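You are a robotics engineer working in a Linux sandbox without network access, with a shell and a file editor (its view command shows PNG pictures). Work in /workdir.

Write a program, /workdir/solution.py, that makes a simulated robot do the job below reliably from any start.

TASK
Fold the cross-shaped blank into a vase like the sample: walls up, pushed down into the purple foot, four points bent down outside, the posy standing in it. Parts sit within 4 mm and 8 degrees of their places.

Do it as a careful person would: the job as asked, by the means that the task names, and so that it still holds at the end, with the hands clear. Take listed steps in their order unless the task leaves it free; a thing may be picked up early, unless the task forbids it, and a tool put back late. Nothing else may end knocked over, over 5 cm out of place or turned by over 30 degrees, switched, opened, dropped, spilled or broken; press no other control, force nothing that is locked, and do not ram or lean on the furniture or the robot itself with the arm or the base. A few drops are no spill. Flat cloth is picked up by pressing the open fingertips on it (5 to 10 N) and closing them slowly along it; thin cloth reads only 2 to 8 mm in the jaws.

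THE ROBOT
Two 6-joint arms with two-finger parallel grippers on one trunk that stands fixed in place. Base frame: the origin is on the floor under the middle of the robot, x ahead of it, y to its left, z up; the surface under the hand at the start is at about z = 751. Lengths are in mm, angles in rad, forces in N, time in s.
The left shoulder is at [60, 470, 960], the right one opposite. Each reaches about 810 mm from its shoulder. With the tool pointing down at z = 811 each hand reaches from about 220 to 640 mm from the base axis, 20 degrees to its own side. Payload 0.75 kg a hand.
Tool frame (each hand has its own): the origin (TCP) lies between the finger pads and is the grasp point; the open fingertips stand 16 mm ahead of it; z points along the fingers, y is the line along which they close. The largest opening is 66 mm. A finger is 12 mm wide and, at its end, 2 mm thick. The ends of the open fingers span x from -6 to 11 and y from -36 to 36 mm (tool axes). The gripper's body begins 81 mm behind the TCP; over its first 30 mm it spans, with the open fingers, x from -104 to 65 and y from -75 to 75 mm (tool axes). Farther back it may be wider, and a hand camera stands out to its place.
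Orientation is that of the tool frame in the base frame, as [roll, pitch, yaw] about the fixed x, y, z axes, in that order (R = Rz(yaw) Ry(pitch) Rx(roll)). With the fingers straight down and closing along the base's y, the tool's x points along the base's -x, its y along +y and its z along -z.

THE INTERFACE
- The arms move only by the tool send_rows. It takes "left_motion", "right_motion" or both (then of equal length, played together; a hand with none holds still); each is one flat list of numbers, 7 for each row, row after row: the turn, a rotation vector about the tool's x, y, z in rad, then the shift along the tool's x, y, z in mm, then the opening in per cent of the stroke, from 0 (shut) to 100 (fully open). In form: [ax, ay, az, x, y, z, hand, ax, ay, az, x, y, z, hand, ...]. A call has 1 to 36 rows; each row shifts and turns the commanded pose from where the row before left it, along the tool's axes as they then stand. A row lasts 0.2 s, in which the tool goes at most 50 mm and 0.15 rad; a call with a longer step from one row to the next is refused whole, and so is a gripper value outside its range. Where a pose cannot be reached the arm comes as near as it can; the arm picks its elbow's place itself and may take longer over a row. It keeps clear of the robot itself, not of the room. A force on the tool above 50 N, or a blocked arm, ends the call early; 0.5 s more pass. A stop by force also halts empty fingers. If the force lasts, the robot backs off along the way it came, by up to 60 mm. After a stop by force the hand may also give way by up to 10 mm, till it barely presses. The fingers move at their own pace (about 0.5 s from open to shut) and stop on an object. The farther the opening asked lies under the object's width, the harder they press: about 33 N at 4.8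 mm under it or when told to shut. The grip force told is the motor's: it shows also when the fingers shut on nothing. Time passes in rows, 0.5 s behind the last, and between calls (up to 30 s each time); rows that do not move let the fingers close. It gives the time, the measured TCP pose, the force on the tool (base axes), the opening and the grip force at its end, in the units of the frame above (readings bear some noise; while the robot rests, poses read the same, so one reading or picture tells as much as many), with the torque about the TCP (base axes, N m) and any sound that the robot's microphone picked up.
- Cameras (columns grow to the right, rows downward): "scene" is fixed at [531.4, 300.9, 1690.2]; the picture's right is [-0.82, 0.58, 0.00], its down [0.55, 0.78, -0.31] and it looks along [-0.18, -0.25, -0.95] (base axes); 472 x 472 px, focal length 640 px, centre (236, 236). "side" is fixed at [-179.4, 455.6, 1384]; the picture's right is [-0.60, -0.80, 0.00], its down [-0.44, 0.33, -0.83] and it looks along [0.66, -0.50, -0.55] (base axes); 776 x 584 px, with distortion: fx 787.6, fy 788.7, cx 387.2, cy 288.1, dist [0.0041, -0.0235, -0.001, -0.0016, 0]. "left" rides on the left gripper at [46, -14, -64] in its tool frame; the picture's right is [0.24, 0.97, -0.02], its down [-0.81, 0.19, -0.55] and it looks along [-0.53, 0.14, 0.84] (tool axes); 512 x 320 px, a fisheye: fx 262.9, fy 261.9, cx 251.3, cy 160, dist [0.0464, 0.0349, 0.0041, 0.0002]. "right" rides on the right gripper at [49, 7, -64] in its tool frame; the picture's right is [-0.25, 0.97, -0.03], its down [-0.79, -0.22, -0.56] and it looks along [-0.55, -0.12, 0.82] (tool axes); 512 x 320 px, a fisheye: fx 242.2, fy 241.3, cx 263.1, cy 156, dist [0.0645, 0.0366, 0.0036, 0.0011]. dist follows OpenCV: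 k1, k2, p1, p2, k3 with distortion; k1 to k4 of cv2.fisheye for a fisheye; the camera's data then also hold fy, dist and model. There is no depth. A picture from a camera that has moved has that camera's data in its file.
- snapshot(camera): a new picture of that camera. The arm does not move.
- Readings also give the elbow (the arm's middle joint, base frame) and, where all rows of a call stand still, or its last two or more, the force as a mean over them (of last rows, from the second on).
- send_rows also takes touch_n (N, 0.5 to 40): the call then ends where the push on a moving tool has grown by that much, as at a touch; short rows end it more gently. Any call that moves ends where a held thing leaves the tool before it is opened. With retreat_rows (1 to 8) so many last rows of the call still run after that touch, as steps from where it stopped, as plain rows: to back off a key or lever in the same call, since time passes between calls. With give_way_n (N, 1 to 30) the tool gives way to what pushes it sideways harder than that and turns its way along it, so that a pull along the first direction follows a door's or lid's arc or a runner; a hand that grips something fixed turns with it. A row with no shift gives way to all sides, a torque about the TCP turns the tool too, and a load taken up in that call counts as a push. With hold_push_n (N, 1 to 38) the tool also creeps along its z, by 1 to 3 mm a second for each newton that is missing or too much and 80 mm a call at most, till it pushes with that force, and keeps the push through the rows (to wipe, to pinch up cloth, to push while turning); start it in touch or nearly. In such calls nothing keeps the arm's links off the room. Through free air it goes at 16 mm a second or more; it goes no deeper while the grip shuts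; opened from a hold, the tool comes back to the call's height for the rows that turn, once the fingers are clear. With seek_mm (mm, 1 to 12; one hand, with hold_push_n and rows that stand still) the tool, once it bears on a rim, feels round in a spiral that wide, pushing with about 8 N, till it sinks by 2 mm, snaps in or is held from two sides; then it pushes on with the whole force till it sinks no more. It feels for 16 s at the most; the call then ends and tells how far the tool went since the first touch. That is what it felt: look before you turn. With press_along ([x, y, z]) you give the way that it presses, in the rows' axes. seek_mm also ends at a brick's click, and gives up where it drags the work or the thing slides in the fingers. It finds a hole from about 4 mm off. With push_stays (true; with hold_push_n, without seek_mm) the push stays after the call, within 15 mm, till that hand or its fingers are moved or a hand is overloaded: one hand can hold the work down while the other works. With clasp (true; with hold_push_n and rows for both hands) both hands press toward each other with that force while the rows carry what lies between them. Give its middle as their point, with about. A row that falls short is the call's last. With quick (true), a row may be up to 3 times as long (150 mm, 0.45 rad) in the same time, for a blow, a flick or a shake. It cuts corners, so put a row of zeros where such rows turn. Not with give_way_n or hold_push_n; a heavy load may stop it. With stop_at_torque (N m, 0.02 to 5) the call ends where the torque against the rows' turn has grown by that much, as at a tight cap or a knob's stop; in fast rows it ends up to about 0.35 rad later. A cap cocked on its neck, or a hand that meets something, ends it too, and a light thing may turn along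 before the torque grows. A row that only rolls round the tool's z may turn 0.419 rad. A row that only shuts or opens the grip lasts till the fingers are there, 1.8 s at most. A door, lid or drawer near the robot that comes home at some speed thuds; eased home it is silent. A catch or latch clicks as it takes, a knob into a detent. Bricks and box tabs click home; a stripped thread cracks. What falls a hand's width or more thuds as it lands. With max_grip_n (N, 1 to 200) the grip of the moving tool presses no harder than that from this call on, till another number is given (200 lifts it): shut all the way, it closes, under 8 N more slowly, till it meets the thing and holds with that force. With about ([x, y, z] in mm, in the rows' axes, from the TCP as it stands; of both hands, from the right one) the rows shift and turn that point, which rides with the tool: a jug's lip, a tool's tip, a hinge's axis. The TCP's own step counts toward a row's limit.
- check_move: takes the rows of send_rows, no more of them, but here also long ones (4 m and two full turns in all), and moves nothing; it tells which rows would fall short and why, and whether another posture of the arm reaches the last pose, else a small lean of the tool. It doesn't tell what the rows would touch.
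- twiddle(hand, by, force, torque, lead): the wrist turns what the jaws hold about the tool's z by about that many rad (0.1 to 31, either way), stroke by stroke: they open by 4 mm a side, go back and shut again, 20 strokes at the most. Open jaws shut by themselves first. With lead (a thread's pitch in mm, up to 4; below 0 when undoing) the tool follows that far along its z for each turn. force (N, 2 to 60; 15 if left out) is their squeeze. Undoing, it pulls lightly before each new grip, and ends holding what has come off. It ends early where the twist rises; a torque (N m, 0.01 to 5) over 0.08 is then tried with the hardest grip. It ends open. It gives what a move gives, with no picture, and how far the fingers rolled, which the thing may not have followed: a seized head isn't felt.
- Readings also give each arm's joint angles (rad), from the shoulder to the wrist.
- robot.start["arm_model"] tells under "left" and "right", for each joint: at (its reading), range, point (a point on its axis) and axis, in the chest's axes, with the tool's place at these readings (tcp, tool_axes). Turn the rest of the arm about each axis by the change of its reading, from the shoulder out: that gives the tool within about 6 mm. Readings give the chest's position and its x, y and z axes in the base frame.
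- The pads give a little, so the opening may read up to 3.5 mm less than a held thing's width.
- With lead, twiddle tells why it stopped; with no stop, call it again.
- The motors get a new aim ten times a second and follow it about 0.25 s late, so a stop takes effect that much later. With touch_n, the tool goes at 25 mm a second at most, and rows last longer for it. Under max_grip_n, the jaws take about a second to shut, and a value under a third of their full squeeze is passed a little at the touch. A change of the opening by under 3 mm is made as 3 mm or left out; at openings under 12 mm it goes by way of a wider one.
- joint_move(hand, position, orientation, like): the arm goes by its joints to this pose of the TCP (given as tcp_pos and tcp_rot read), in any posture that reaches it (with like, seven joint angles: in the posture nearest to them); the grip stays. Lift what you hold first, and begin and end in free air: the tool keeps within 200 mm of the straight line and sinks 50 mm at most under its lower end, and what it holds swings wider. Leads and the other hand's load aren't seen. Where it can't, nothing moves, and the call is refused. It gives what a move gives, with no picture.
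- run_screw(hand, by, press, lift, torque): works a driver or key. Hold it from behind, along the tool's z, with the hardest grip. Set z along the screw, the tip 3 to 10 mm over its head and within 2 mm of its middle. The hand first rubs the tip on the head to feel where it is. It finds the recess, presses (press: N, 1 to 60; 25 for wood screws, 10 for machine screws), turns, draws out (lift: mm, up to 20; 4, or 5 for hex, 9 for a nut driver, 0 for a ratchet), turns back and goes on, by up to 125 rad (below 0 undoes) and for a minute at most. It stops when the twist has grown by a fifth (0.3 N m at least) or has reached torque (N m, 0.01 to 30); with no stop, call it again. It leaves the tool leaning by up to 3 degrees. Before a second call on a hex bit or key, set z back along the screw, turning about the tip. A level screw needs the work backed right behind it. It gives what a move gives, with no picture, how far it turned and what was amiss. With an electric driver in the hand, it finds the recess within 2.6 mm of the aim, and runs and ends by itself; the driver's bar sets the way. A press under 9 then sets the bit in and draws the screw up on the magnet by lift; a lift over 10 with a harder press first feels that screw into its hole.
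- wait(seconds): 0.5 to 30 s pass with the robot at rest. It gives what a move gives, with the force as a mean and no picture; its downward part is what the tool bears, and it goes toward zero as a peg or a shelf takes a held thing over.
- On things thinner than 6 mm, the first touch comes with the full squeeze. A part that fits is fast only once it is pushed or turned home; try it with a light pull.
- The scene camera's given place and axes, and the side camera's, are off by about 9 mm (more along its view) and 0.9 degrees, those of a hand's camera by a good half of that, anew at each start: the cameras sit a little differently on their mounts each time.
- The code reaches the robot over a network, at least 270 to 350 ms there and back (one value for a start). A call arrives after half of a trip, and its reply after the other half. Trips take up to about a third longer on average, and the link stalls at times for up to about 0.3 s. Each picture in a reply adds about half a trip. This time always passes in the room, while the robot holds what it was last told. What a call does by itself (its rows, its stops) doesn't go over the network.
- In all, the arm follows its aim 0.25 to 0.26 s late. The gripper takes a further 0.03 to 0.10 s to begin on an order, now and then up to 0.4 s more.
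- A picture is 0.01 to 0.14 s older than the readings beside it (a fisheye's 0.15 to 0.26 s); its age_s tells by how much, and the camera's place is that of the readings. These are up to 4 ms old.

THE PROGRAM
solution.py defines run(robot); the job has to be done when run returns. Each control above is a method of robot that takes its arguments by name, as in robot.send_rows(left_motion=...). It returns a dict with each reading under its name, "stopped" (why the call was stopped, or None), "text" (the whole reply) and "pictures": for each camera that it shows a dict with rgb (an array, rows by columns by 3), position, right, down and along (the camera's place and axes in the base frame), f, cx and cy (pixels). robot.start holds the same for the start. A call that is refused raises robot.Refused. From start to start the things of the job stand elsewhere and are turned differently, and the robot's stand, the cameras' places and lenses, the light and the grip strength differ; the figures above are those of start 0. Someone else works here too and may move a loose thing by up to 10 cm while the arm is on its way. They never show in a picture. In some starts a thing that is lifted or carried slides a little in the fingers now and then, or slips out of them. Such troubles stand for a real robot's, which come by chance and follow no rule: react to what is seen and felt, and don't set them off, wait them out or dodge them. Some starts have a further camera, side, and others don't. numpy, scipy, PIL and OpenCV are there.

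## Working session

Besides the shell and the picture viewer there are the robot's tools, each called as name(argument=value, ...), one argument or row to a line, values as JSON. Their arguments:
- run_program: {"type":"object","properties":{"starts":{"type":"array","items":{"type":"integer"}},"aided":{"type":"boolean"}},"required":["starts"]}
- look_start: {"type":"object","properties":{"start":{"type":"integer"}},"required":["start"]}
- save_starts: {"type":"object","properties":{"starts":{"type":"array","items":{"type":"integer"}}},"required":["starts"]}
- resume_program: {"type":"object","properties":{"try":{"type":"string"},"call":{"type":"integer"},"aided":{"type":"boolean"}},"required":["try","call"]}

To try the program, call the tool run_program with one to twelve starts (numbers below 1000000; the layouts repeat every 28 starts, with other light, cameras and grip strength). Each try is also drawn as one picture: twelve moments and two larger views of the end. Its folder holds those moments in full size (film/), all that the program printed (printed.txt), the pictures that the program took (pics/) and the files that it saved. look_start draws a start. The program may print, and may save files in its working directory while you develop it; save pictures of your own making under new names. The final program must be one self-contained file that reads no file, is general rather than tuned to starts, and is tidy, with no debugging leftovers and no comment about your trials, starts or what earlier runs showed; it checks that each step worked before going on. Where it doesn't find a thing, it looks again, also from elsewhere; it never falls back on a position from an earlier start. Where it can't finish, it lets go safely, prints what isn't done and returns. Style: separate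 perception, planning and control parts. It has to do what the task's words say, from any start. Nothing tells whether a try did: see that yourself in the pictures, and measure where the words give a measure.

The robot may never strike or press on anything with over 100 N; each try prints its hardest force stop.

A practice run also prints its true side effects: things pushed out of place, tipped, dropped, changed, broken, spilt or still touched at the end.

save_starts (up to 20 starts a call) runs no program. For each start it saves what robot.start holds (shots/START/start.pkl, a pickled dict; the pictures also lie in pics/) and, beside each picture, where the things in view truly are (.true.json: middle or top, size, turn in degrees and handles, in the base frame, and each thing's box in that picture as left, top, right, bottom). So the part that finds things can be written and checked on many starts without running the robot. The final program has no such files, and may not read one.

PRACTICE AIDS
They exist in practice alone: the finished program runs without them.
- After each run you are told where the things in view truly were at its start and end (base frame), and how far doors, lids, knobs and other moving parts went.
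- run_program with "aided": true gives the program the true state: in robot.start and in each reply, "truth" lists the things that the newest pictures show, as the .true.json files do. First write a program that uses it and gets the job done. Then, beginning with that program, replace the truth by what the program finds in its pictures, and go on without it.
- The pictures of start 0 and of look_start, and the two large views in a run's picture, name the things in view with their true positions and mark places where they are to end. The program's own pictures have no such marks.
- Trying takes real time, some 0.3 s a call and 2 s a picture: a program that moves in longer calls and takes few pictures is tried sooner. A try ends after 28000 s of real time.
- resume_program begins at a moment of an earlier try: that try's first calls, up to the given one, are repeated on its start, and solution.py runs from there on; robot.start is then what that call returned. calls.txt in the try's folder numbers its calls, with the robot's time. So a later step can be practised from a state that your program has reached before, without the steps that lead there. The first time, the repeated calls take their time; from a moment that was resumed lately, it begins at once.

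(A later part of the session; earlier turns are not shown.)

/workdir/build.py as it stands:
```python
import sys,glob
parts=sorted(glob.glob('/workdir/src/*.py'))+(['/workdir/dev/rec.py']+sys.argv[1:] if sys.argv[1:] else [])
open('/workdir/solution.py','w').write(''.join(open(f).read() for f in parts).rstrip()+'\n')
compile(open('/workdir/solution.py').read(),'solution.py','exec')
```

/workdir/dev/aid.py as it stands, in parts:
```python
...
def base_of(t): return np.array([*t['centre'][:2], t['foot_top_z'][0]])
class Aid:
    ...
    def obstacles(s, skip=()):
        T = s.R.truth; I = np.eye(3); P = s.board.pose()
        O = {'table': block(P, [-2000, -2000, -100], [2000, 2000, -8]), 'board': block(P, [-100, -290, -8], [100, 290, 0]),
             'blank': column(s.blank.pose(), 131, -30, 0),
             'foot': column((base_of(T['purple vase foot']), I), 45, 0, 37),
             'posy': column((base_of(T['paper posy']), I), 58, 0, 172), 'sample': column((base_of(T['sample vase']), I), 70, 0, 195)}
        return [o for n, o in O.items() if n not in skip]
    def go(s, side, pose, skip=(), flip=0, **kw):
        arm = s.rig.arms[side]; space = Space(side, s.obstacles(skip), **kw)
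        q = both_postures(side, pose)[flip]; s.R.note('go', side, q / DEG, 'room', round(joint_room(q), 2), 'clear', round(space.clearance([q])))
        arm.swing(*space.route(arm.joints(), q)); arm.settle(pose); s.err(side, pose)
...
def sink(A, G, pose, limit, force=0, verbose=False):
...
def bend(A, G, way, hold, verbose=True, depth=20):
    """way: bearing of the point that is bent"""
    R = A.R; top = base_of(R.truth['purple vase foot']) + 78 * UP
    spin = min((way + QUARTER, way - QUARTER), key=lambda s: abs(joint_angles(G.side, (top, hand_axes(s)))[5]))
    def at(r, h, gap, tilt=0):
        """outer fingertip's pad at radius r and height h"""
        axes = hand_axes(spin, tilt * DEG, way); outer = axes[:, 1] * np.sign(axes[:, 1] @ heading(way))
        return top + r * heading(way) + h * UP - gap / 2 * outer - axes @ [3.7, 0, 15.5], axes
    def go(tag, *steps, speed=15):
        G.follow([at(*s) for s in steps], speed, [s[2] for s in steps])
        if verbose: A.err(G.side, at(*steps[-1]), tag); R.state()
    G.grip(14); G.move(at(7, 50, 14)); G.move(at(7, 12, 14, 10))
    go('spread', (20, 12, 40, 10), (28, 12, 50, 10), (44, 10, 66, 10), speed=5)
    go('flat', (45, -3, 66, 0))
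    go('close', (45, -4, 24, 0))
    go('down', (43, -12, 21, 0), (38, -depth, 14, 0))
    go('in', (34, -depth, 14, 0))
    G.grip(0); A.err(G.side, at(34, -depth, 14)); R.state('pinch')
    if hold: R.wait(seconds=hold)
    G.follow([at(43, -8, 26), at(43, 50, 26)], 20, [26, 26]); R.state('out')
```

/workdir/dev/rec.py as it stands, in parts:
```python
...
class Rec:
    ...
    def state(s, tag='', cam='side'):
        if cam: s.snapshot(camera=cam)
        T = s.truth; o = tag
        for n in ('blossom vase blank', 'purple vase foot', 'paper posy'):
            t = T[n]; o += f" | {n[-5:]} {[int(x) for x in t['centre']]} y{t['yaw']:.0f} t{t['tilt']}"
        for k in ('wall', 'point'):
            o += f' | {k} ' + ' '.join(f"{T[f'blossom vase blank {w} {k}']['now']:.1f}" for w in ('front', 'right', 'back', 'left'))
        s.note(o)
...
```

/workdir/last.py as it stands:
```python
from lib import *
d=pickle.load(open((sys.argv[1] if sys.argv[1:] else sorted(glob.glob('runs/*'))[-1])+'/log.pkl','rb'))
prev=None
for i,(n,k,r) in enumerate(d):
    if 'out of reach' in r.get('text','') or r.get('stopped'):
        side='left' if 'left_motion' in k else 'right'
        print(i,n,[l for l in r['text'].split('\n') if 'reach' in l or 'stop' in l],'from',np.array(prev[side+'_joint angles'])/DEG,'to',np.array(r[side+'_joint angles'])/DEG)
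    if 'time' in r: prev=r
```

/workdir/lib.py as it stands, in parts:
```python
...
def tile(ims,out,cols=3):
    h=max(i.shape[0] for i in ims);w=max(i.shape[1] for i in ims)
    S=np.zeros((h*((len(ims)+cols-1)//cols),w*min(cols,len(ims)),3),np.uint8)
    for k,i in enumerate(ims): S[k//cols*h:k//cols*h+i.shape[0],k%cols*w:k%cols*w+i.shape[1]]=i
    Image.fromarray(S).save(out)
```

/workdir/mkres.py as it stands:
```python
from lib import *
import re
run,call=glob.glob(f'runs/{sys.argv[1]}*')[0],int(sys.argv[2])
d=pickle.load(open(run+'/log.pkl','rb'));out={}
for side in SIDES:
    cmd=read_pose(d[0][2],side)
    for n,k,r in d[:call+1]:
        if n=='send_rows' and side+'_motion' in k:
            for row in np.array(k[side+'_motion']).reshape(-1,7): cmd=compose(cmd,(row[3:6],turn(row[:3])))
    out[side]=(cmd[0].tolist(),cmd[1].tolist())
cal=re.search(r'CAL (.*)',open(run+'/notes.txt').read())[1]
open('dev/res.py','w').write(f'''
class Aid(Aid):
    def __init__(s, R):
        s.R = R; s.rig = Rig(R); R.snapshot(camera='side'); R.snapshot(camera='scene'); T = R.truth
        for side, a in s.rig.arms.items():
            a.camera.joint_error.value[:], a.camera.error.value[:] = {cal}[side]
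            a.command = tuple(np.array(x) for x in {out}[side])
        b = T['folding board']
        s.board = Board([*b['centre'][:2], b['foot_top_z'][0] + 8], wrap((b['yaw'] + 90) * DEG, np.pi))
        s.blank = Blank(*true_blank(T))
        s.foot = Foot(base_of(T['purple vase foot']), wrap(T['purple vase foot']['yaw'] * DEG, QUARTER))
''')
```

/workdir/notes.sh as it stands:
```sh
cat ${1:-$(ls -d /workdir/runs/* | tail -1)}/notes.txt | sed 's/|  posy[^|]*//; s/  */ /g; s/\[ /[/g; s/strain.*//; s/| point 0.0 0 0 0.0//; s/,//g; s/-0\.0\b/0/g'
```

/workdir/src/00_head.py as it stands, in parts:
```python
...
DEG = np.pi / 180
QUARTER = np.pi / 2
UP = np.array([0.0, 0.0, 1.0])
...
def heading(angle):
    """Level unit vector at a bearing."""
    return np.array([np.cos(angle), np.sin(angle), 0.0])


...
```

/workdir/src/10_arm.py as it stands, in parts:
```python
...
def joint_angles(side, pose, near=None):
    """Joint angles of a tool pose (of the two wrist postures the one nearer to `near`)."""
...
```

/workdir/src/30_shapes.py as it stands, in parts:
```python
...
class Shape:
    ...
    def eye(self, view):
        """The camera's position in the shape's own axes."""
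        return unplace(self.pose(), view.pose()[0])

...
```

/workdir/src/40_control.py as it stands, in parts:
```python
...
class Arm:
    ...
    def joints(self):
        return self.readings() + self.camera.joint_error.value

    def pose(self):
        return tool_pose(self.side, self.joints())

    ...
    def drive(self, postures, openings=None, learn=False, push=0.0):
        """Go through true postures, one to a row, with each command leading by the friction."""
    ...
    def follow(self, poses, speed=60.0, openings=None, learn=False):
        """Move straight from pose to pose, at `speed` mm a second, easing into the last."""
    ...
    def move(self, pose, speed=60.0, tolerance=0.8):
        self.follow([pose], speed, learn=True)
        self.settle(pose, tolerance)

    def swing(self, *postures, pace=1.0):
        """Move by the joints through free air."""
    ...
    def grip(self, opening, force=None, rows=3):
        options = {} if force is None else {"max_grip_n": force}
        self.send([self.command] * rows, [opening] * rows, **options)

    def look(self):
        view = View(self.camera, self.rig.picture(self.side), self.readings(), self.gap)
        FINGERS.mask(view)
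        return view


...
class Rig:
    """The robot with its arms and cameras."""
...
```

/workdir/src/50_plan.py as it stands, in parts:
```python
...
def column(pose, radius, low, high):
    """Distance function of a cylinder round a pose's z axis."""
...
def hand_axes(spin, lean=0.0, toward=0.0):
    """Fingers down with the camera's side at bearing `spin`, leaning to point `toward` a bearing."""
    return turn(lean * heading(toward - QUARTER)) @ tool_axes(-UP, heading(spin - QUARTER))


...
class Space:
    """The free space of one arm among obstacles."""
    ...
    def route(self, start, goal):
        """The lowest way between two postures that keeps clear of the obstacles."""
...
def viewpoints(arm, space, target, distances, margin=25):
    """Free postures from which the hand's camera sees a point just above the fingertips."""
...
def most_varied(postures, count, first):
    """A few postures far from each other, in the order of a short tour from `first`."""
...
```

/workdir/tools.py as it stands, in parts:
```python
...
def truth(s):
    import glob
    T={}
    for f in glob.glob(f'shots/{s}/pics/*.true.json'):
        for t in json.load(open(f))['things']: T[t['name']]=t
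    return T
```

resume_program(
  try="016_start7",
  call=131,
  aided=true,
)

```text
start 7: the program ran to its end; ended at 704 s after 94 calls; force stops 0; side effects: none; picture: runs/017_start7/film.png
truly, at the start (base frame, mm): purple vase foot middle [408.0, -130.0, 778.0], turned -58.0 degrees; blossom vase blank middle [366.0, 89.0, 790.0], turned -112.0 degrees; paper posy middle [280.0, -266.0, 846.0], turned -86.0 degrees; sample vase middle [387.0, -311.0, 857.0], turned -95.0 degrees; blossom vase blank right point middle [325.0, -14.0, 790.0], turned to -0.0 degrees (shut -122.0, open 0.0); blossom vase blank right wall middle [343.0, 30.0, 790.0], turned to -0.2 degrees (shut 90.0, open 0.0); blossom vase blank front wall middle [308.0, 112.0, 790.0], turned to -0.1 degrees (shut 90.0, open 0.0); blossom vase blank front point middle [263.0, 130.0, 790.0], turned to -0.0 degrees (shut -122.0, open 0.0); blossom vase blank back wall middle [425.0, 66.0, 790.0], turned to -0.1 degrees (shut 90.0, open 0.0); blossom vase blank left wall middle [389.0, 148.0, 790.0], turned to -0.2 degrees (shut 90.0, open 0.0); folding board middle [355.0, -63.0, 771.0], turned -95.0 degrees; blossom vase blank back point middle [469.0, 48.0, 790.0], turned to -0.0 degrees (shut -122.0, open 0.0); blossom vase blank left point middle [407.0, 192.0, 790.0], turned to -0.0 degrees (shut -122.0, open 0.0); bone folder middle [573.0, -401.0, 755.0], turned -50.0 degrees; wooden plaque middle [476.0, -545.0, 754.0], turned -130.0 degrees; eraser middle [605.0, -571.0, 758.0], turned -40.0 degrees
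truly, at the end (base frame, mm): purple vase foot middle [419.0, -156.0, 778.0], turned -59.0 degrees; blossom vase blank middle [418.0, -156.0, 764.0], turned -149.0 degrees; paper posy middle [280.0, -266.0, 846.0], turned -86.0 degrees; blossom vase blank back point middle [436.0, -185.0, 849.0], turned to -20.4 degrees (shut -122.0, open 0.0); blossom vase blank left point middle [453.0, -136.0, 837.0], turned to -100.9 degrees (shut -122.0, open 0.0); blossom vase blank right point middle [385.0, -176.0, 835.0], turned to -107.5 degrees (shut -122.0, open 0.0); blossom vase blank front point middle [399.0, -124.0, 836.0], turned to -106.2 degrees (shut -122.0, open 0.0); blossom vase blank back wall middle [432.0, -180.0, 801.0], turned to 87.3 degrees (shut 90.0, open 0.0); blossom vase blank left wall middle [442.0, -142.0, 801.0], turned to 88.3 degrees (shut 90.0, open 0.0); blossom vase blank right wall middle [395.0, -170.0, 801.0], turned to 89.0 degrees (shut 90.0, open 0.0); blossom vase blank front wall middle [405.0, -134.0, 801.0], turned to 90.0 degrees (shut 90.0, open 0.0); sample vase middle [387.0, -311.0, 857.0], turned -95.0 degrees; folding board middle [355.0, -63.0, 771.0], turned -95.0 degrees; lilac blossom paper middle [625.0, -157.0, 753.0], its own corners [[670.0, -87.0, 752.0], [652.0, -236.0, 752.0], [652.0, -236.0, 752.0], [670.0, -87.0, 752.0]], 51% lying open; cotton swab middle [648.0, -18.0, 789.0], turned -100.0 degrees; cotton swab middle [651.0, -18.0, 789.0], turned 18.0 degrees
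truly, parts that move: blossom vase blank right point turns from -122 (shut) to 0 (open) degrees: -0 at the start, -178 to -0 on the way, -107.5 at the end; blossom vase blank right wall turns from 90 (shut) to 0 (open) degrees: -0.2 at the start, -0.6 to 101.4 on the way, 89 at the end; blossom vase blank front wall turns from 90 (shut) to 0 (open) degrees: -0.1 at the start, -0.4 to 100.9 on the way, 90 at the end; blossom vase blank front point turns from -122 (shut) to 0 (open) degrees: -0 at the start, -178 to -0 on the way, -106.2 at the end; blossom vase blank back wall turns from 90 (shut) to 0 (open) degrees: -0.1 at the start, -0.5 to 100.6 on the way, 87.3 at the end; blossom vase blank left wall turns from 90 (shut) to 0 (open) degrees: -0.2 at the start, -0.8 to 100.2 on the way, 88.3 at the end; blossom vase blank back point turns from -122 (shut) to 0 (open) degrees: -0 at the start, -39.1 to -0 on the way, -20.4 at the end; blossom vase blank left point turns from -122 (shut) to 0 (open) degrees: -0 at the start, -178 to -0 on the way, -100.9 at the end
```

```bash
cd /workdir && sh notes.sh | sed 's/| foot[^|]*//'; python last.py
```

```text
[17] spread err [-0.3 0.9 1.6] [-0.2 0.2 0.4] gap 64.7 F [-8.1 -6.9 4.3] 0.1 
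[18] | blank [407 -129 764] y-149 t0 | wall 90.0 91.5 87.3 86.6 | point -17.8 -34.8 -19.5 -51.1
[19] flat err [1. 1.4 3.7] [0.4 -0.4 0.2] gap 65.0 F [-7.8 -6.6 5.0] 0.0 
[20] | blank [407 -129 764] y-149 t0 | wall 90.0 92.5 87.2 87.8 | point -17.8 -26.4 -19.5 -91.5
[21] close err [-0.6 0.5 -1.2] [-0. 0.3 0.3] gap 23.1 F [-8.7 -7.2 0.0] 0.2 
[22] | blank [407 -129 764] y-149 t0 | wall 89.9 89.9 87.3 88.5 | point -17.8 -22.8 -19.5 -115.9
[23] down err [1.8 1. -0.3] [-0.1 0. -0.2] gap 13.2 F [1.2 0.9 3.5] 0.7 
[24] | blank [406 -130 764] y-150 t0 | wall 89.9 89.9 87.3 87.4 | point -17.8 -22.8 -19.5 -156.7
[25] in err [1. 2.1 -1.5] [0.1 0.1 0.2] gap 13.2 F [11.0 8.7 -3.3] 0.0 
[26] | blank [404 -130 764] y-149 t0 | wall 89.9 89.9 87.3 87.7 | point -17.8 -22.8 -19.5 -162.1
[27] err [0. 1.7 -1.3] [-0.1 0.1 0.4] gap 2.0 F [10.6 9.1 0.2] 32.8 
[28] pinch | blank [405 -129 764] y-149 t0 | wall 90.0 89.5 87.2 88.4 | point -17.8 -22.8 -19.5 -178.0
[30] out | blank [405 -129 765] y-149 t0 | wall 90.1 89.0 87.2 88.3 | point -17.8 -22.8 -19.5 -101.3
[37] spread err [1.4 -0.2 2.6] [0.1 -0.5 -0.1] gap 65.0 F [-5.1 -6.8 2.3] 0.1 
[38] | blank [405 -127 764] y-149 t0 | wall 86.8 88.8 89.9 88.4 | point -46.0 -22.8 -32.2 -101.0
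[39] flat err [-0.1 -0. 2. ] [0.1 0.2 0.2] gap 65.3 F [-1.2 -3.1 1.7] 0.2 
[40] | blank [404 -130 764] y-149 t0 | wall 87.3 88.9 89.9 88.4 | point -98.0 -22.8 -20.4 -101.0
[41] close err [-0.2 -1.9 1.7] [-0. -0.1 -0.2] gap 25.7 F [-7.4 -9.5 1.5] 0.1 
[42] | blank [405 -133 766] y-150 t3 | wall 87.3 88.9 89.9 88.4 | point -101.5 -22.8 -20.4 -101.0
[43] down err [-0.3 -0.4 1.6] [0.2 0. 0.2] gap 13.5 F [0.4 1.2 4.9] 0.1 
[44] | blank [407 -133 764] y-150 t0 | wall 87.4 88.9 89.9 88.4 | point -149.7 -22.8 -20.4 -101.0
[45] in err [-1. -0.7 -1.2] [-0. 0.2 0.3] gap 13.5 F [-1.4 0.8 2.5] 0.2 
[46] | blank [407 -135 764] y-149 t0 | wall 87.4 89.0 89.8 88.3 | point -157.0 -22.8 -20.4 -101.0
[47] err [-1.5 -1.9 -1.2] [-0.2 0.4 0.3] gap 1.7 F [-5.7 -6.5 3.0] 33.1 
[48] pinch | blank [405 -132 764] y-149 t0 | wall 88.8 89.3 89.6 88.1 | point -178.0 -22.8 -20.3 -101.0
[51] out | blank [407 -135 765] y-150 t1 | wall 89.2 89.4 88.0 87.8 | point -106.5 -22.8 -20.3 -101.0
[67] err [-0.4 -2.9 1.7] [0.2 0.1 0.2] gap 1.7 F [-7.7 -5.6 1.5] 33.7 
[68] pinch | blank [406 -137 764] y-149 t0 | wall 89.1 88.3 88.2 89.2 | point -106.2 -178.0 -20.3 -100.9
[71] out | blank [406 -138 765] y-149 t1 | wall 89.0 88.9 88.2 88.4 | point -106.2 -107.7 -20.3 -100.9
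[82] err [1.2 -0.8 0.5] [-0.1 0. -0.2] gap 0.0 F [-7.2 -7.4 1.8] 25.8 
[83] pinch | blank [418 -156 764] y-149 t0 | wall 90.0 89.0 87.3 88.3 | point -106.2 -107.5 -20.4 -100.9
[86] out | blank [418 -156 764] y-149 t0 | wall 90.0 89.0 87.3 88.3 | point -106.2 -107.5 -20.4 -100.9
[88] | blank [418 -156 764] y-149 t0 | wall 90.0 89.0 87.3 88.3 | point -106.2 -107.5 -20.4 -100.9
[90] | blank [418 -156 764] y-149 t0 | wall 90.0 89.0 87.3 88.3 | point -106.2 -107.5 -20.4 -100.9
[92] | blank [418 -156 764] y-149 t0 | wall 90.0 89.0 87.3 88.3 | point -106.2 -107.5 -20.4 -100.9
[94] | blank [418 -156 764] y-149 t0 | wall 90.0 89.0 87.3 88.3 | point -106.2 -107.5 -20.4 -100.9
```

```bash
cd /workdir && cat > dev/e7.py <<'EOF'

def experiment(R):
    A = Aid(R); G = A.rig.arms['right']; way = A.foot.yaw
    bend(A, G, way, 15, False)
    spin = min((way + QUARTER, way - QUARTER), key=lambda s: abs(joint_angles(G.side, (A.foot.position, hand_axes(s)))[5]))
    def at(r, h, gap, side=0):
        top = base_of(R.truth['purple vase foot']) + 78 * UP
        axes = hand_axes(spin); outer = axes[:, 1] * np.sign(axes[:, 1] @ heading(way))
        return top + r * heading(way) + h * UP - gap / 2 * outer - axes @ [3.7 + side, 0, 15.5], axes
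    def pinch(depth, side=0):
        G.move(at(44, 5, 26, side)); G.follow([at(42, -14, 21, side), at(35, -18, 14, side), at(33, -depth, 14, side)], 15, [21, 14, 14]); G.grip(0)
    def out(tag):
        g = G.gap; G.follow([at(43, -8, 26), at(43, 10, 26)], 20, [26, 26]); R.state(f'{tag} gap {g}')
    for _ in range(3): pinch(20); R.wait(seconds=5); out('again')
    pinch(20); [R.wait(seconds=30) for _ in range(4)]; out('long')
    for d in (10, 5): pinch(d); R.state('in'); R.wait(seconds=10); out(f'depth {d}')
    for s in (15, -15): pinch(8, s); R.wait(seconds=10); out(f'side {s}')
    pinch(10); P = G.pose(); G.drive([G.joints()], push=20); R.wait(seconds=10); out('pressed')
EOF
python build.py dev/aid.py dev/res.py dev/e7.py
```

```text
(no output)
```

resume_program(
  try="016_start7",
  call=131,
  aided=true,
)

```text
start 7: the program ran to its end; ended at 734 s after 105 calls; force stops 0; side effects: none; picture: runs/018_start7/film.png
truly, at the start (base frame, mm): purple vase foot middle [408.0, -130.0, 778.0], turned -58.0 degrees; blossom vase blank middle [366.0, 89.0, 790.0], turned -112.0 degrees; paper posy middle [280.0, -266.0, 846.0], turned -86.0 degrees; sample vase middle [387.0, -311.0, 857.0], turned -95.0 degrees; blossom vase blank right point middle [325.0, -14.0, 790.0], turned to -0.0 degrees (shut -122.0, open 0.0); blossom vase blank right wall middle [343.0, 30.0, 790.0], turned to -0.2 degrees (shut 90.0, open 0.0); blossom vase blank front wall middle [308.0, 112.0, 790.0], turned to -0.1 degrees (shut 90.0, open 0.0); blossom vase blank front point middle [263.0, 130.0, 790.0], turned to -0.0 degrees (shut -122.0, open 0.0); blossom vase blank back wall middle [425.0, 66.0, 790.0], turned to -0.1 degrees (shut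 90.0, open 0.0); blossom vase blank left wall middle [389.0, 148.0, 790.0], turned to -0.2 degrees (shut 90.0, open 0.0); folding board middle [355.0, -63.0, 771.0], turned -95.0 degrees; blossom vase blank back point middle [469.0, 48.0, 790.0], turned to -0.0 degrees (shut -122.0, open 0.0); blossom vase blank left point middle [407.0, 192.0, 790.0], turned to -0.0 degrees (shut -122.0, open 0.0); bone folder middle [573.0, -401.0, 755.0], turned -50.0 degrees; wooden plaque middle [476.0, -545.0, 754.0], turned -130.0 degrees; eraser middle [605.0, -571.0, 758.0], turned -40.0 degrees
truly, at the end (base frame, mm): purple vase foot middle [367.0, -154.0, 778.0], turned -59.0 degrees; blossom vase blank middle [367.0, -154.0, 764.0], turned -149.0 degrees; paper posy middle [280.0, -266.0, 846.0], turned -86.0 degrees; blossom vase blank left point middle [401.0, -134.0, 835.0], turned to -107.8 degrees (shut -122.0, open 0.0); blossom vase blank front point middle [351.0, -127.0, 849.0], turned to -17.7 degrees (shut -122.0, open 0.0); blossom vase blank back point middle [383.0, -181.0, 849.0], turned to -19.5 degrees (shut -122.0, open 0.0); blossom vase blank left wall middle [390.0, -140.0, 801.0], turned to 88.8 degrees (shut 90.0, open 0.0); blossom vase blank right point middle [339.0, -170.0, 849.0], turned to -22.6 degrees (shut -122.0, open 0.0); blossom vase blank front wall middle [354.0, -131.0, 801.0], turned to 88.9 degrees (shut 90.0, open 0.0); blossom vase blank back wall middle [381.0, -177.0, 801.0], turned to 88.4 degrees (shut 90.0, open 0.0); blossom vase blank right wall middle [344.0, -167.0, 801.0], turned to 88.5 degrees (shut 90.0, open 0.0); folding board middle [355.0, -63.0, 771.0], turned -95.0 degrees; sample vase middle [386.0,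 -311.0, 857.0], turned -95.0 degrees; lilac blossom paper middle [625.0, -157.0, 753.0], its own corners [[670.0, -87.0, 752.0], [652.0, -236.0, 752.0], [652.0, -236.0, 752.0], [670.0, -87.0, 752.0]], 51% lying open; cotton swab middle [648.0, -18.0, 789.0], turned -100.0 degrees; cotton swab middle [651.0, -18.0, 789.0], turned 18.0 degrees
truly, parts that move: blossom vase blank right point turns from -122 (shut) to 0 (open) degrees: -0 at the start, -34.5 to -0 on the way, -22.6 at the end; blossom vase blank right wall turns from 90 (shut) to 0 (open) degrees: -0.2 at the start, -0.2 to 92.1 on the way, 88.5 at the end; blossom vase blank front wall turns from 90 (shut) to 0 (open) degrees: -0.1 at the start, -0.1 to 90 on the way, 88.9 at the end; blossom vase blank front point turns from -122 (shut) to 0 (open) degrees: -0 at the start, -17.8 to -0 on the way, -17.7 at the end; blossom vase blank back wall turns from 90 (shut) to 0 (open) degrees: -0.1 at the start, -0.1 to 88.6 on the way, 88.4 at the end; blossom vase blank left wall turns from 90 (shut) to 0 (open) degrees: -0.2 at the start, -0.2 to 95 on the way, 88.8 at the end; blossom vase blank back point turns from -122 (shut) to 0 (open) degrees: -0 at the start, -19.5 to -0 on the way, -19.5 at the end; blossom vase blank left point turns from -122 (shut) to 0 (open) degrees: -0 at the start, -178 to -0 on the way, -107.8 at the end
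```

```bash
cd /workdir && sh notes.sh | sed 's/| foot[^|]*//'; python last.py
```

```text
[19] err [0.2 -0.5 -1.6] [-0.2 0.1 0.3] gap 2.0 F [10.7 9.1 0.7] 33.0 
[20] pinch | blank [405 -132 764] y-149 t0 | wall 89.6 88.9 87.6 88.5 | point -17.8 -22.8 -19.5 -178.0
[23] out | blank [405 -132 765] y-149 t0 | wall 89.6 88.3 87.6 88.9 | point -17.8 -22.8 -19.5 -107.8
[29] again gap 1.7 | blank [402 -134 765] y-149 t1 | wall 89.6 87.9 87.6 89.3 | point -17.7 -22.8 -19.5 -107.8
[40] again gap 1.7 | blank [397 -138 765] y-149 t1 | wall 89.3 88.2 87.9 89.0 | point -17.7 -22.7 -19.5 -107.8
[47] again gap 1.7 | blank [394 -139 765] y-149 t0 | wall 89.3 87.9 87.9 89.4 | point -17.7 -22.7 -19.5 -107.8
[61] long gap 1.7 | blank [392 -140 765] y-149 t0 | wall 89.3 87.8 87.9 89.4 | point -17.7 -22.7 -19.5 -107.8
[68] in | blank [390 -142 765] y-149 t0 | wall 89.4 88.1 87.9 89.2 | point -17.7 -22.7 -19.5 -178.0
[71] depth 10 gap 1.3 | blank [389 -142 765] y-149 t0 | wall 89.3 88.2 87.9 89.0 | point -17.7 -22.7 -19.5 -107.8
[80] in | blank [384 -145 766] y-149 t2 | wall 89.2 90.5 87.9 86.6 | point -17.7 -22.7 -19.5 -178.0
[83] depth 5 gap 1.3 | blank [383 -146 765] y-149 t2 | wall 89.3 90.5 87.9 86.6 | point -17.7 -22.7 -19.5 -107.8
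[90] side 15 gap 1.3 | blank [381 -149 764] y-151 t0 | wall 88.8 88.7 88.5 88.6 | point -17.7 -22.6 -19.5 -107.8
[97] side -15 gap 1.3 | blank [372 -151 764] y-147 t0 | wall 88.8 88.5 88.4 88.7 | point -17.7 -22.6 -19.5 -107.8
[105] pressed gap 1.3 | blank [367 -154 764] y-149 t0 | wall 88.9 88.5 88.4 88.8 | point -17.7 -22.6 -19.5 -107.8
```

```bash
cd /workdir && python mkres.py 016 89 && sed -i 's/(20, 12, 40, 10), (28, 12, 50, 10), (44, 10, 66, 10)/(20, 8, 40, 16), (25, 9, 50, 16), (42, 11, 66, 16)/; s/G.move(at(7, 12, 14, 10))/G.move(at(7, 4, 14, 16))/; s/go(.flat., (45, -3, 66, 0))/go("flat", (43, -3, 66, 4))/; s/(45, -4, 24, 0)/(43, -4, 22, 0)/; s/(43, -12, 21, 0)/(42, -12, 19, 0)/' dev/aid.py && cat > dev/e8.py <<'EOF'

def experiment(R):
    A = Aid(R)
    G = A.rig.arms['right']; foot = lambda: base_of(R.truth['purple vase foot'])
    spin = A.foot.yaw + np.pi
    at = lambda h, spin, r=0: (foot() + (h + 15.5) * UP - 3.7 * heading(spin) + r * heading(spin - QUARTER), hand_axes(spin))
    sp = spin + 45 * DEG
    A.go('right', at(150, sp), skip=('blank',), gap=0); G.look(); G.move(at(36, sp))
    f = 0
    for h in (29, 26, 23, 20, 17, 14, 10): sink(A, G, at(h, sp), 12, f); f = 2.5
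    G.look(); G.follow([at(135, sp)]); R.state('out'); G.look()
    G.move(at(135, spin)); G.move(at(50, spin))
    for h in (20, 15, 10, 0): sink(A, G, at(h, spin), 20, f)
    G.follow([at(135, spin)]); R.state('out'); G.grip(66); G.look()
    for k in range(4):
        bend(A, G, A.foot.yaw + k * QUARTER, 12, k == 3)
    G.grip(66); G.move(at(150, spin)); G.look()
    space = Space('right', A.obstacles(('blank',)) + [column((foot(), np.eye(3)), 60, 0, 110)])
    for q in most_varied(viewpoints(G, space, foot() + 50 * UP, (170, 220)), 5, None):
        G.swing(*space.route(G.joints(), q)); G.look()
EOF
python build.py dev/aid.py dev/res.py dev/e8.py
```

```text
(no output)
```

resume_program(
  try="016_start7",
  call=89,
  aided=true,
)

```text
start 7: the program ran to its end; ended at 295 s after 4 calls; force stops 0; side effects: none; picture: runs/019_start7/film.png
truly, at the start (base frame, mm): purple vase foot middle [408.0, -130.0, 778.0], turned -58.0 degrees; blossom vase blank middle [366.0, 89.0, 790.0], turned -112.0 degrees; paper posy middle [280.0, -266.0, 846.0], turned -86.0 degrees; sample vase middle [387.0, -311.0, 857.0], turned -95.0 degrees; blossom vase blank right point middle [325.0, -14.0, 790.0], turned to -0.0 degrees (shut -122.0, open 0.0); blossom vase blank right wall middle [343.0, 30.0, 790.0], turned to -0.2 degrees (shut 90.0, open 0.0); blossom vase blank front wall middle [308.0, 112.0, 790.0], turned to -0.1 degrees (shut 90.0, open 0.0); blossom vase blank front point middle [263.0, 130.0, 790.0], turned to -0.0 degrees (shut -122.0, open 0.0); blossom vase blank back wall middle [425.0, 66.0, 790.0], turned to -0.1 degrees (shut 90.0, open 0.0); blossom vase blank left wall middle [389.0, 148.0, 790.0], turned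 to -0.2 degrees (shut 90.0, open 0.0); folding board middle [355.0, -63.0, 771.0], turned -95.0 degrees; blossom vase blank back point middle [469.0, 48.0, 790.0], turned to -0.0 degrees (shut -122.0, open 0.0); blossom vase blank left point middle [407.0, 192.0, 790.0], turned to -0.0 degrees (shut -122.0, open 0.0); bone folder middle [573.0, -401.0, 755.0], turned -50.0 degrees; wooden plaque middle [476.0, -545.0, 754.0], turned -130.0 degrees; eraser middle [605.0, -571.0, 758.0], turned -40.0 degrees
truly, at the end (base frame, mm): purple vase foot middle [408.0, -130.0, 778.0], turned -58.0 degrees; blossom vase blank middle [408.0, -130.0, 792.0], turned -148.0 degrees; paper posy middle [280.0, -266.0, 846.0], turned -86.0 degrees; sample vase middle [387.0, -311.0, 857.0], turned -95.0 degrees; blossom vase blank right point middle [346.0, -170.0, 863.0], turned to -0.0 degrees (shut -122.0, open 0.0); wooden plaque middle [476.0, -545.0, 754.0], turned -130.0 degrees; blossom vase blank back point middle [448.0, -194.0, 862.0], turned to -0.0 degrees (shut -122.0, open 0.0); wooden plaque middle [412.0, -688.0, 754.0], turned -127.0 degrees; blossom vase blank right wall middle [369.0, -155.0, 823.0], turned to 56.1 degrees (shut 90.0, open 0.0); blossom vase blank back wall middle [433.0, -170.0, 822.0], turned to 55.8 degrees (shut 90.0, open 0.0); bone folder middle [573.0, -401.0, 755.0], turned -50.0 degrees
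truly, parts that move: blossom vase blank right point turns from -122 (shut) to 0 (open) degrees: -0 at the start, -0 to -0 on the way, -0 at the end; blossom vase blank right wall turns from 90 (shut) to 0 (open) degrees: -0.2 at the start, -0.6 to 101.4 on the way, 56.1 at the end; blossom vase blank front wall turns from 90 (shut) to 0 (open) degrees: -0.1 at the start, -0.4 to 100.9 on the way, 50 at the end; blossom vase blank front point turns from -122 (shut) to 0 (open) degrees: -0 at the start, -0 to -0 on the way, -0 at the end; blossom vase blank back wall turns from 90 (shut) to 0 (open) degrees: -0.1 at the start, -0.5 to 100.6 on the way, 55.8 at the end; blossom vase blank left wall turns from 90 (shut) to 0 (open) degrees: -0.2 at the start, -0.8 to 100.2 on the way, 54 at the end; blossom vase blank back point turns from -122 (shut) to 0 (open) degrees: -0 at the start, -0 to -0 on the way, -0 at the end; blossom vase blank left point turns from -122 (shut) to 0 (open) degrees: -0 at the start, -0 to -0 on the way, -0 at the end
Traceback (most recent call last):
  File "solution.py", line 1076, in run
    try: experiment(REC)
         ~~~~~~~~~~^^^^^
  File "solution.py", line 1233, in experiment
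    A = Aid(R)
  File "solution.py", line 1227, in __init__
    b = T['folding board']
        ~^^^^^^^^^^^^^^^^^
KeyError: 'folding board'
```

```bash
cd /workdir && sh notes.sh | sed 's/| foot[^|]*//'; python last.py; python - <<'EOF'
from lib import *
d=pickle.load(open(sorted(glob.glob('runs/*'))[-1]+'/log.pkl','rb'))
tile([r['pictures']['right']['rgb'] for n,k,r in d if k.get('camera')=='right'][-9:],'v/a.png',3)
EOF
```

```text
[4] Traceback (most recent call last):
 File "solution.py" line 1076 in run
 try: experiment(REC)
 ~~~~~~~~~~^^^^^
 File "solution.py" line 1233 in experiment
 A = Aid(R)
 File "solution.py" line 1227 in __init__
 b = T['folding board']
 ~^^^^^^^^^^^^^^^^^
KeyError: 'folding board'
```

View /workdir/v/a.png

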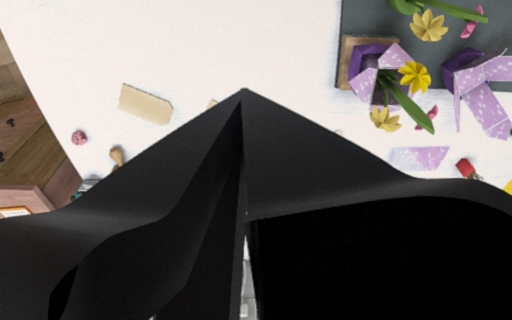

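```bash
cd /workdir && python - <<'EOF'
s=open('mkres.py').read()
if 'known=' not in s:
    s=s.replace("cal=re.search","known={t['name']:t for n,k,r in d[:call+1] for t in (r.get('truth') or [])}\ncal=re.search")
    s=s.replace("s.R = R; s.rig = Rig(R);","s.R = R; R.truth.update({known}); s.rig = Rig(R);")
    open('mkres.py','w').write(s)
EOF
python mkres.py 016 89 && python build.py dev/aid.py dev/res.py dev/e8.py && grep -n "def bend" -A22 dev/aid.py | tail -12
```

```text
130-    def go(tag, *steps, speed=15):
131-        G.follow([at(*s) for s in steps], speed, [s[2] for s in steps])
132-        if verbose: A.err(G.side, at(*steps[-1]), tag); R.state()
133-    G.grip(14); G.move(at(7, 50, 14)); G.move(at(7, 4, 14, 16))
134-    go('spread', (20, 8, 40, 16), (25, 9, 50, 16), (42, 11, 66, 16), speed=5)
135-    go("flat", (43, -3, 66, 4))
136-    go('close', (43, -4, 22, 0))
137-    go('down', (42, -12, 19, 0), (38, -depth, 14, 0))
138-    go('in', (34, -depth, 14, 0))
139-    G.grip(0); A.err(G.side, at(34, -depth, 14)); R.state('pinch')
140-    if hold: R.wait(seconds=hold)
141-    G.follow([at(43, -8, 26), at(43, 50, 26)], 20, [26, 26]); R.state('out')
```

resume_program(
  try="016_start7",
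  call=89,
  aided=true,
)

```text
start 7: the program ran to its end; ended at 697 s after 207 calls; force stops 0; side effects: none; picture: runs/020_start7/film.png
truly, at the start (base frame, mm): purple vase foot middle [408.0, -130.0, 778.0], turned -58.0 degrees; blossom vase blank middle [366.0, 89.0, 790.0], turned -112.0 degrees; paper posy middle [280.0, -266.0, 846.0], turned -86.0 degrees; sample vase middle [387.0, -311.0, 857.0], turned -95.0 degrees; blossom vase blank right point middle [325.0, -14.0, 790.0], turned to -0.0 degrees (shut -122.0, open 0.0); blossom vase blank right wall middle [343.0, 30.0, 790.0], turned to -0.2 degrees (shut 90.0, open 0.0); blossom vase blank front wall middle [308.0, 112.0, 790.0], turned to -0.1 degrees (shut 90.0, open 0.0); blossom vase blank front point middle [263.0, 130.0, 790.0], turned to -0.0 degrees (shut -122.0, open 0.0); blossom vase blank back wall middle [425.0, 66.0, 790.0], turned to -0.1 degrees (shut 90.0, open 0.0); blossom vase blank left wall middle [389.0, 148.0, 790.0], turned to -0.2 degrees (shut 90.0, open 0.0); folding board middle [355.0, -63.0, 771.0], turned -95.0 degrees; blossom vase blank back point middle [469.0, 48.0, 790.0], turned to -0.0 degrees (shut -122.0, open 0.0); blossom vase blank left point middle [407.0, 192.0, 790.0], turned to -0.0 degrees (shut -122.0, open 0.0); bone folder middle [573.0, -401.0, 755.0], turned -50.0 degrees; wooden plaque middle [476.0, -545.0, 754.0], turned -130.0 degrees; eraser middle [605.0, -571.0, 758.0], turned -40.0 degrees
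truly, at the end (base frame, mm): purple vase foot middle [423.0, -115.0, 778.0], turned -58.0 degrees; blossom vase blank middle [424.0, -116.0, 767.0], turned -148.0 degrees; paper posy middle [280.0, -266.0, 846.0], turned -86.0 degrees; blossom vase blank back point middle [444.0, -147.0, 840.0], turned to -107.6 degrees (shut -122.0, open 0.0); blossom vase blank back wall middle [438.0, -137.0, 805.0], turned to 85.8 degrees (shut 90.0, open 0.0); blossom vase blank left point middle [454.0, -91.0, 837.0], turned to -107.3 degrees (shut -122.0, open 0.0); blossom vase blank left wall middle [445.0, -99.0, 803.0], turned to 88.9 degrees (shut 90.0, open 0.0); blossom vase blank right point middle [388.0, -132.0, 837.0], turned to -107.4 degrees (shut -122.0, open 0.0); blossom vase blank right wall middle [399.0, -127.0, 804.0], turned to 88.3 degrees (shut 90.0, open 0.0); lilac blossom paper middle [625.0, -157.0, 753.0], its own corners [[670.0, -87.0, 752.0], [652.0, -236.0, 752.0], [652.0, -236.0, 752.0], [670.0, -87.0, 752.0]], 51% lying open; blossom vase blank front point middle [402.0, -80.0, 835.0], turned to -107.2 degrees (shut -122.0, open 0.0); blossom vase blank front wall middle [409.0, -92.0, 802.0], turned to 91.1 degrees (shut 90.0, open 0.0); sample vase middle [387.0, -311.0, 857.0], turned -95.0 degrees; bone folder middle [573.0, -401.0, 755.0], turned -50.0 degrees; cotton swab middle [655.0, -23.0, 789.0], turned -9.0 degrees; cotton swab middle [659.0, -24.0, 793.0], turned 16.0 degrees
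truly, parts that move: blossom vase blank right point turns from -122 (shut) to 0 (open) degrees: -0 at the start, -178 to -0 on the way, -107.4 at the end; blossom vase blank right wall turns from 90 (shut) to 0 (open) degrees: -0.2 at the start, -0.2 to 89.7 on the way, 88.3 at the end; blossom vase blank front wall turns from 90 (shut) to 0 (open) degrees: -0.1 at the start, -0.1 to 92 on the way, 91.1 at the end; blossom vase blank front point turns from -122 (shut) to 0 (open) degrees: -0 at the start, -178 to -0 on the way, -107.2 at the end; blossom vase blank back wall turns from 90 (shut) to 0 (open) degrees: -0.1 at the start, -0.1 to 90.1 on the way, 85.8 at the end; blossom vase blank left wall turns from 90 (shut) to 0 (open) degrees: -0.2 at the start, -0.2 to 90.1 on the way, 88.9 at the end; blossom vase blank back point turns from -122 (shut) to 0 (open) degrees: -0 at the start, -178 to -0 on the way, -107.6 at the end; blossom vase blank left point turns from -122 (shut) to 0 (open) degrees: -0 at the start, -178 to -0 on the way, -107.3 at the end
```

```bash
cd /workdir && sh notes.sh | sed 's/| foot[^|]*//'; python last.py; python - <<'EOF'
from lib import *
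d=pickle.load(open(sorted(glob.glob('runs/*'))[-1]+'/log.pkl','rb'))
tile([r['pictures']['right']['rgb'] for n,k,r in d if k.get('camera')=='right'][-9:],'v/a.png',3)
EOF
```

```text
[4] go right [44.6 29. 74.2 0. 76.9 -32.4] room 0.67 clear 55
[8] err [0.1 -0.2 0.3] [-0.2 0.2 -0.3] gap 0.0 F [-0.2 -0.3 -4.7] 25.0 
[18] f5.0 err [0. -0. 0.4] [-0.2 -0.1 -0.2] gap 0.0 F [-8.1 -6.2 3.2] 25.7 
[19] | blank [408 -130 788] y-148 t0 | wall 67.1 67.3 67.1 67.0 | point 0 0 0 0
[23] f7.5 err [0.7 0.6 -0.9] [-0. -0.1 0.1] gap 0.0 F [-5.6 -4.7 7.0] 24.6 
[24] | blank [409 -129 784] y-148 t0 | wall 78.5 80.5 83.1 80.9 | point 0 0 0 -3.6
[30] f12.5 err [0.3 -0.1 2.6] [0.1 -0.1 0. ] gap 0.0 F [-5.4 -5.4 17.0] 25.7 
[31] | blank [410 -128 785] y-148 t0 | wall 78.7 80.4 82.5 80.7 | point 0 0 0 -1.6
[37] f12.5 err [0.7 0.4 6.1] [0.2 -0.2 -0. ] gap 0.0 F [0.7 -0.1 18.0] 25.4 
[38] | blank [411 -127 785] y-148 t0 | wall 78.8 80.4 82.3 80.5 | point 0 0 0 -1.5
[44] f12.5 err [-0.1 0.2 9. ] [-0. -0.1 0. ] gap 0.0 F [-4.4 -4.4 17.4] 25.7 
[45] | blank [412 -126 785] y-148 t0 | wall 78.5 80.7 82.6 80.3 | point 0 0 0 -1.5
[54] f13.5 err [0.4 0.3 9.4] [0.2 0.1 -0.1] gap 0.0 F [1.4 1.4 24.0] 22.9 
[55] | blank [413 -123 783] y-147 t1 | wall 79.9 81.2 82.1 80.4 | point -2.5 0 0 -1.3
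[60] f12.5 err [1.4 0.3 16.4] [0.2 -0.4 0.1] gap 0.0 F [2.3 1.6 17.2] 26.1 
[61] | blank [415 -121 785] y-146 t0 | wall 79.0 80.6 82.2 80.2 | point -1.7 0 0 -1.3
[64] out | blank [412 -120 892] y-146 t0 | wall 79.0 80.5 82.1 80.3 | point -1.5 0 0 -1.3
[89] f3.0 err [-1.5 -1.1 0.4] [-0.3 0.4 -0. ] gap 0.0 F [-0.2 -0.1 4.9] 26.4 
[90] | blank [414 -120 773] y-148 t0 | wall 86.3 87.9 88.8 87.9 | point -10.0 0 -10.3 -1.3
[92] f2.5 err [-0.4 -1.1 -1. ] [-0.2 0.4 -0.1] gap 0.0 F [-6.8 -7.7 2.5] 25.8 
[93] | blank [415 -119 766] y-148 t1 | wall 87.8 88.0 89.3 89.1 | point -1.6 0 -1.5 -1.3
[102] f20.0 err [0.8 0.2 1.9] [-0. -0.1 -0.1] gap 0.0 F [3.1 2.5 23.0] 26.1 
[103] | blank [418 -117 764] y-148 t0 | wall 87.2 88.0 90.0 89.2 | point -0.9 0 -1.7 -1.3
[111] f20.0 err [0.6 0.7 11.7] [0.1 -0.2 -0.1] gap 0.0 F [1.6 3.2 24.0] 26.1 
[112] | blank [421 -115 764] y-148 t0 | wall 87.0 88.0 90.1 89.2 | point -0.8 0 -1.6 -1.3
[114] out | blank [421 -115 764] y-148 t0 | wall 87.3 88.1 89.9 89.2 | point -1.0 0 -1.5 -1.3
[127] err [1. 0.1 0.5] [-0.2 0.2 0. ] gap 1.7 F [11.6 10.3 -0.2] 32.7 
[128] pinch | blank [420 -115 764] y-148 t0 | wall 87.5 89.5 89.7 88.6 | point -1.0 -17.6 -1.5 -178.0
[131] out | blank [419 -116 765] y-148 t0 | wall 87.6 88.7 89.6 88.6 | point -1.0 -17.5 -1.5 -107.7
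[142] err [-0.9 -2.4 -1.8] [0. 0.5 -0. ] gap 2.0 F [8.1 8.7 0.7] 32.9 
[143] pinch | blank [421 -116 764] y-148 t0 | wall 88.9 88.8 89.1 88.4 | point -178.0 -17.5 -18.1 -107.4
[146] out | blank [423 -121 764] y-148 t0 | wall 89.3 88.8 88.0 88.4 | point -107.6 -17.5 -18.1 -107.4
[163] err [1.2 -0.2 2.4] [0.4 -0.4 -0.2] gap 1.7 F [-6.0 -4.5 1.8] 33.0 
[164] pinch | blank [426 -120 764] y-148 t0 | wall 89.0 87.9 88.2 89.5 | point -107.3 -178.0 -18.1 -107.3
[167] out | blank [425 -120 765] y-148 t1 | wall 89.0 88.4 88.1 88.8 | point -107.3 -107.7 -18.1 -107.3
[174] spread err [-0.6 1.4 3.5] [0.1 -0.3 0.2] gap 65.3 F [7.2 9.5 -0.1] 0.2 
[175] | blank [425 -118 765] y-149 t2 | wall 92.0 88.5 84.7 88.7 | point -107.3 -107.4 -46.6 -107.3
[176] flat err [-0. 0.8 1.3] [0.2 -0.3 -0.1] gap 65.7 F [10.8 10.5 -1.9] 0.1 
[177] | blank [424 -116 764] y-149 t0 | wall 89.9 88.6 87.4 88.7 | point -107.3 -107.4 -98.7 -107.3
[178] close err [-0.5 1. 1.2] [0.2 -0.4 -0.3] gap 21.4 F [10.5 9.2 -2.0] 0.2 
[179] | blank [421 -111 766] y-149 t4 | wall 89.9 88.6 87.2 88.7 | point -107.3 -107.4 -97.2 -107.3
[180] down err [-1. 0.4 -0.8] [-0. 0.1 -0.1] gap 13.2 F [0.0 -0.7 4.6] 0.0 
[181] | blank [421 -114 766] y-148 t4 | wall 89.9 88.6 87.4 88.7 | point -107.2 -107.4 -151.9 -107.3
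[182] in err [-0.4 1. 0.2] [-0.1 0.1 -0.3] gap 13.2 F [-9.7 -8.4 2.0] 0.2 
[183] | blank [422 -113 765] y-148 t1 | wall 89.6 88.5 87.6 88.7 | point -107.2 -107.4 -153.1 -107.3
[184] err [-0.2 1.2 0.1] [-0.1 0.1 -0.3] gap 1.7 F [-10.1 -8.6 0.3] 32.9 
[185] pinch | blank [425 -118 765] y-148 t1 | wall 90.0 88.4 87.9 88.8 | point -107.2 -107.4 -178.0 -107.3
[188] out | blank [424 -116 767] y-148 t4 | wall 91.1 88.3 85.8 88.9 | point -107.2 -107.4 -107.6 -107.3
```

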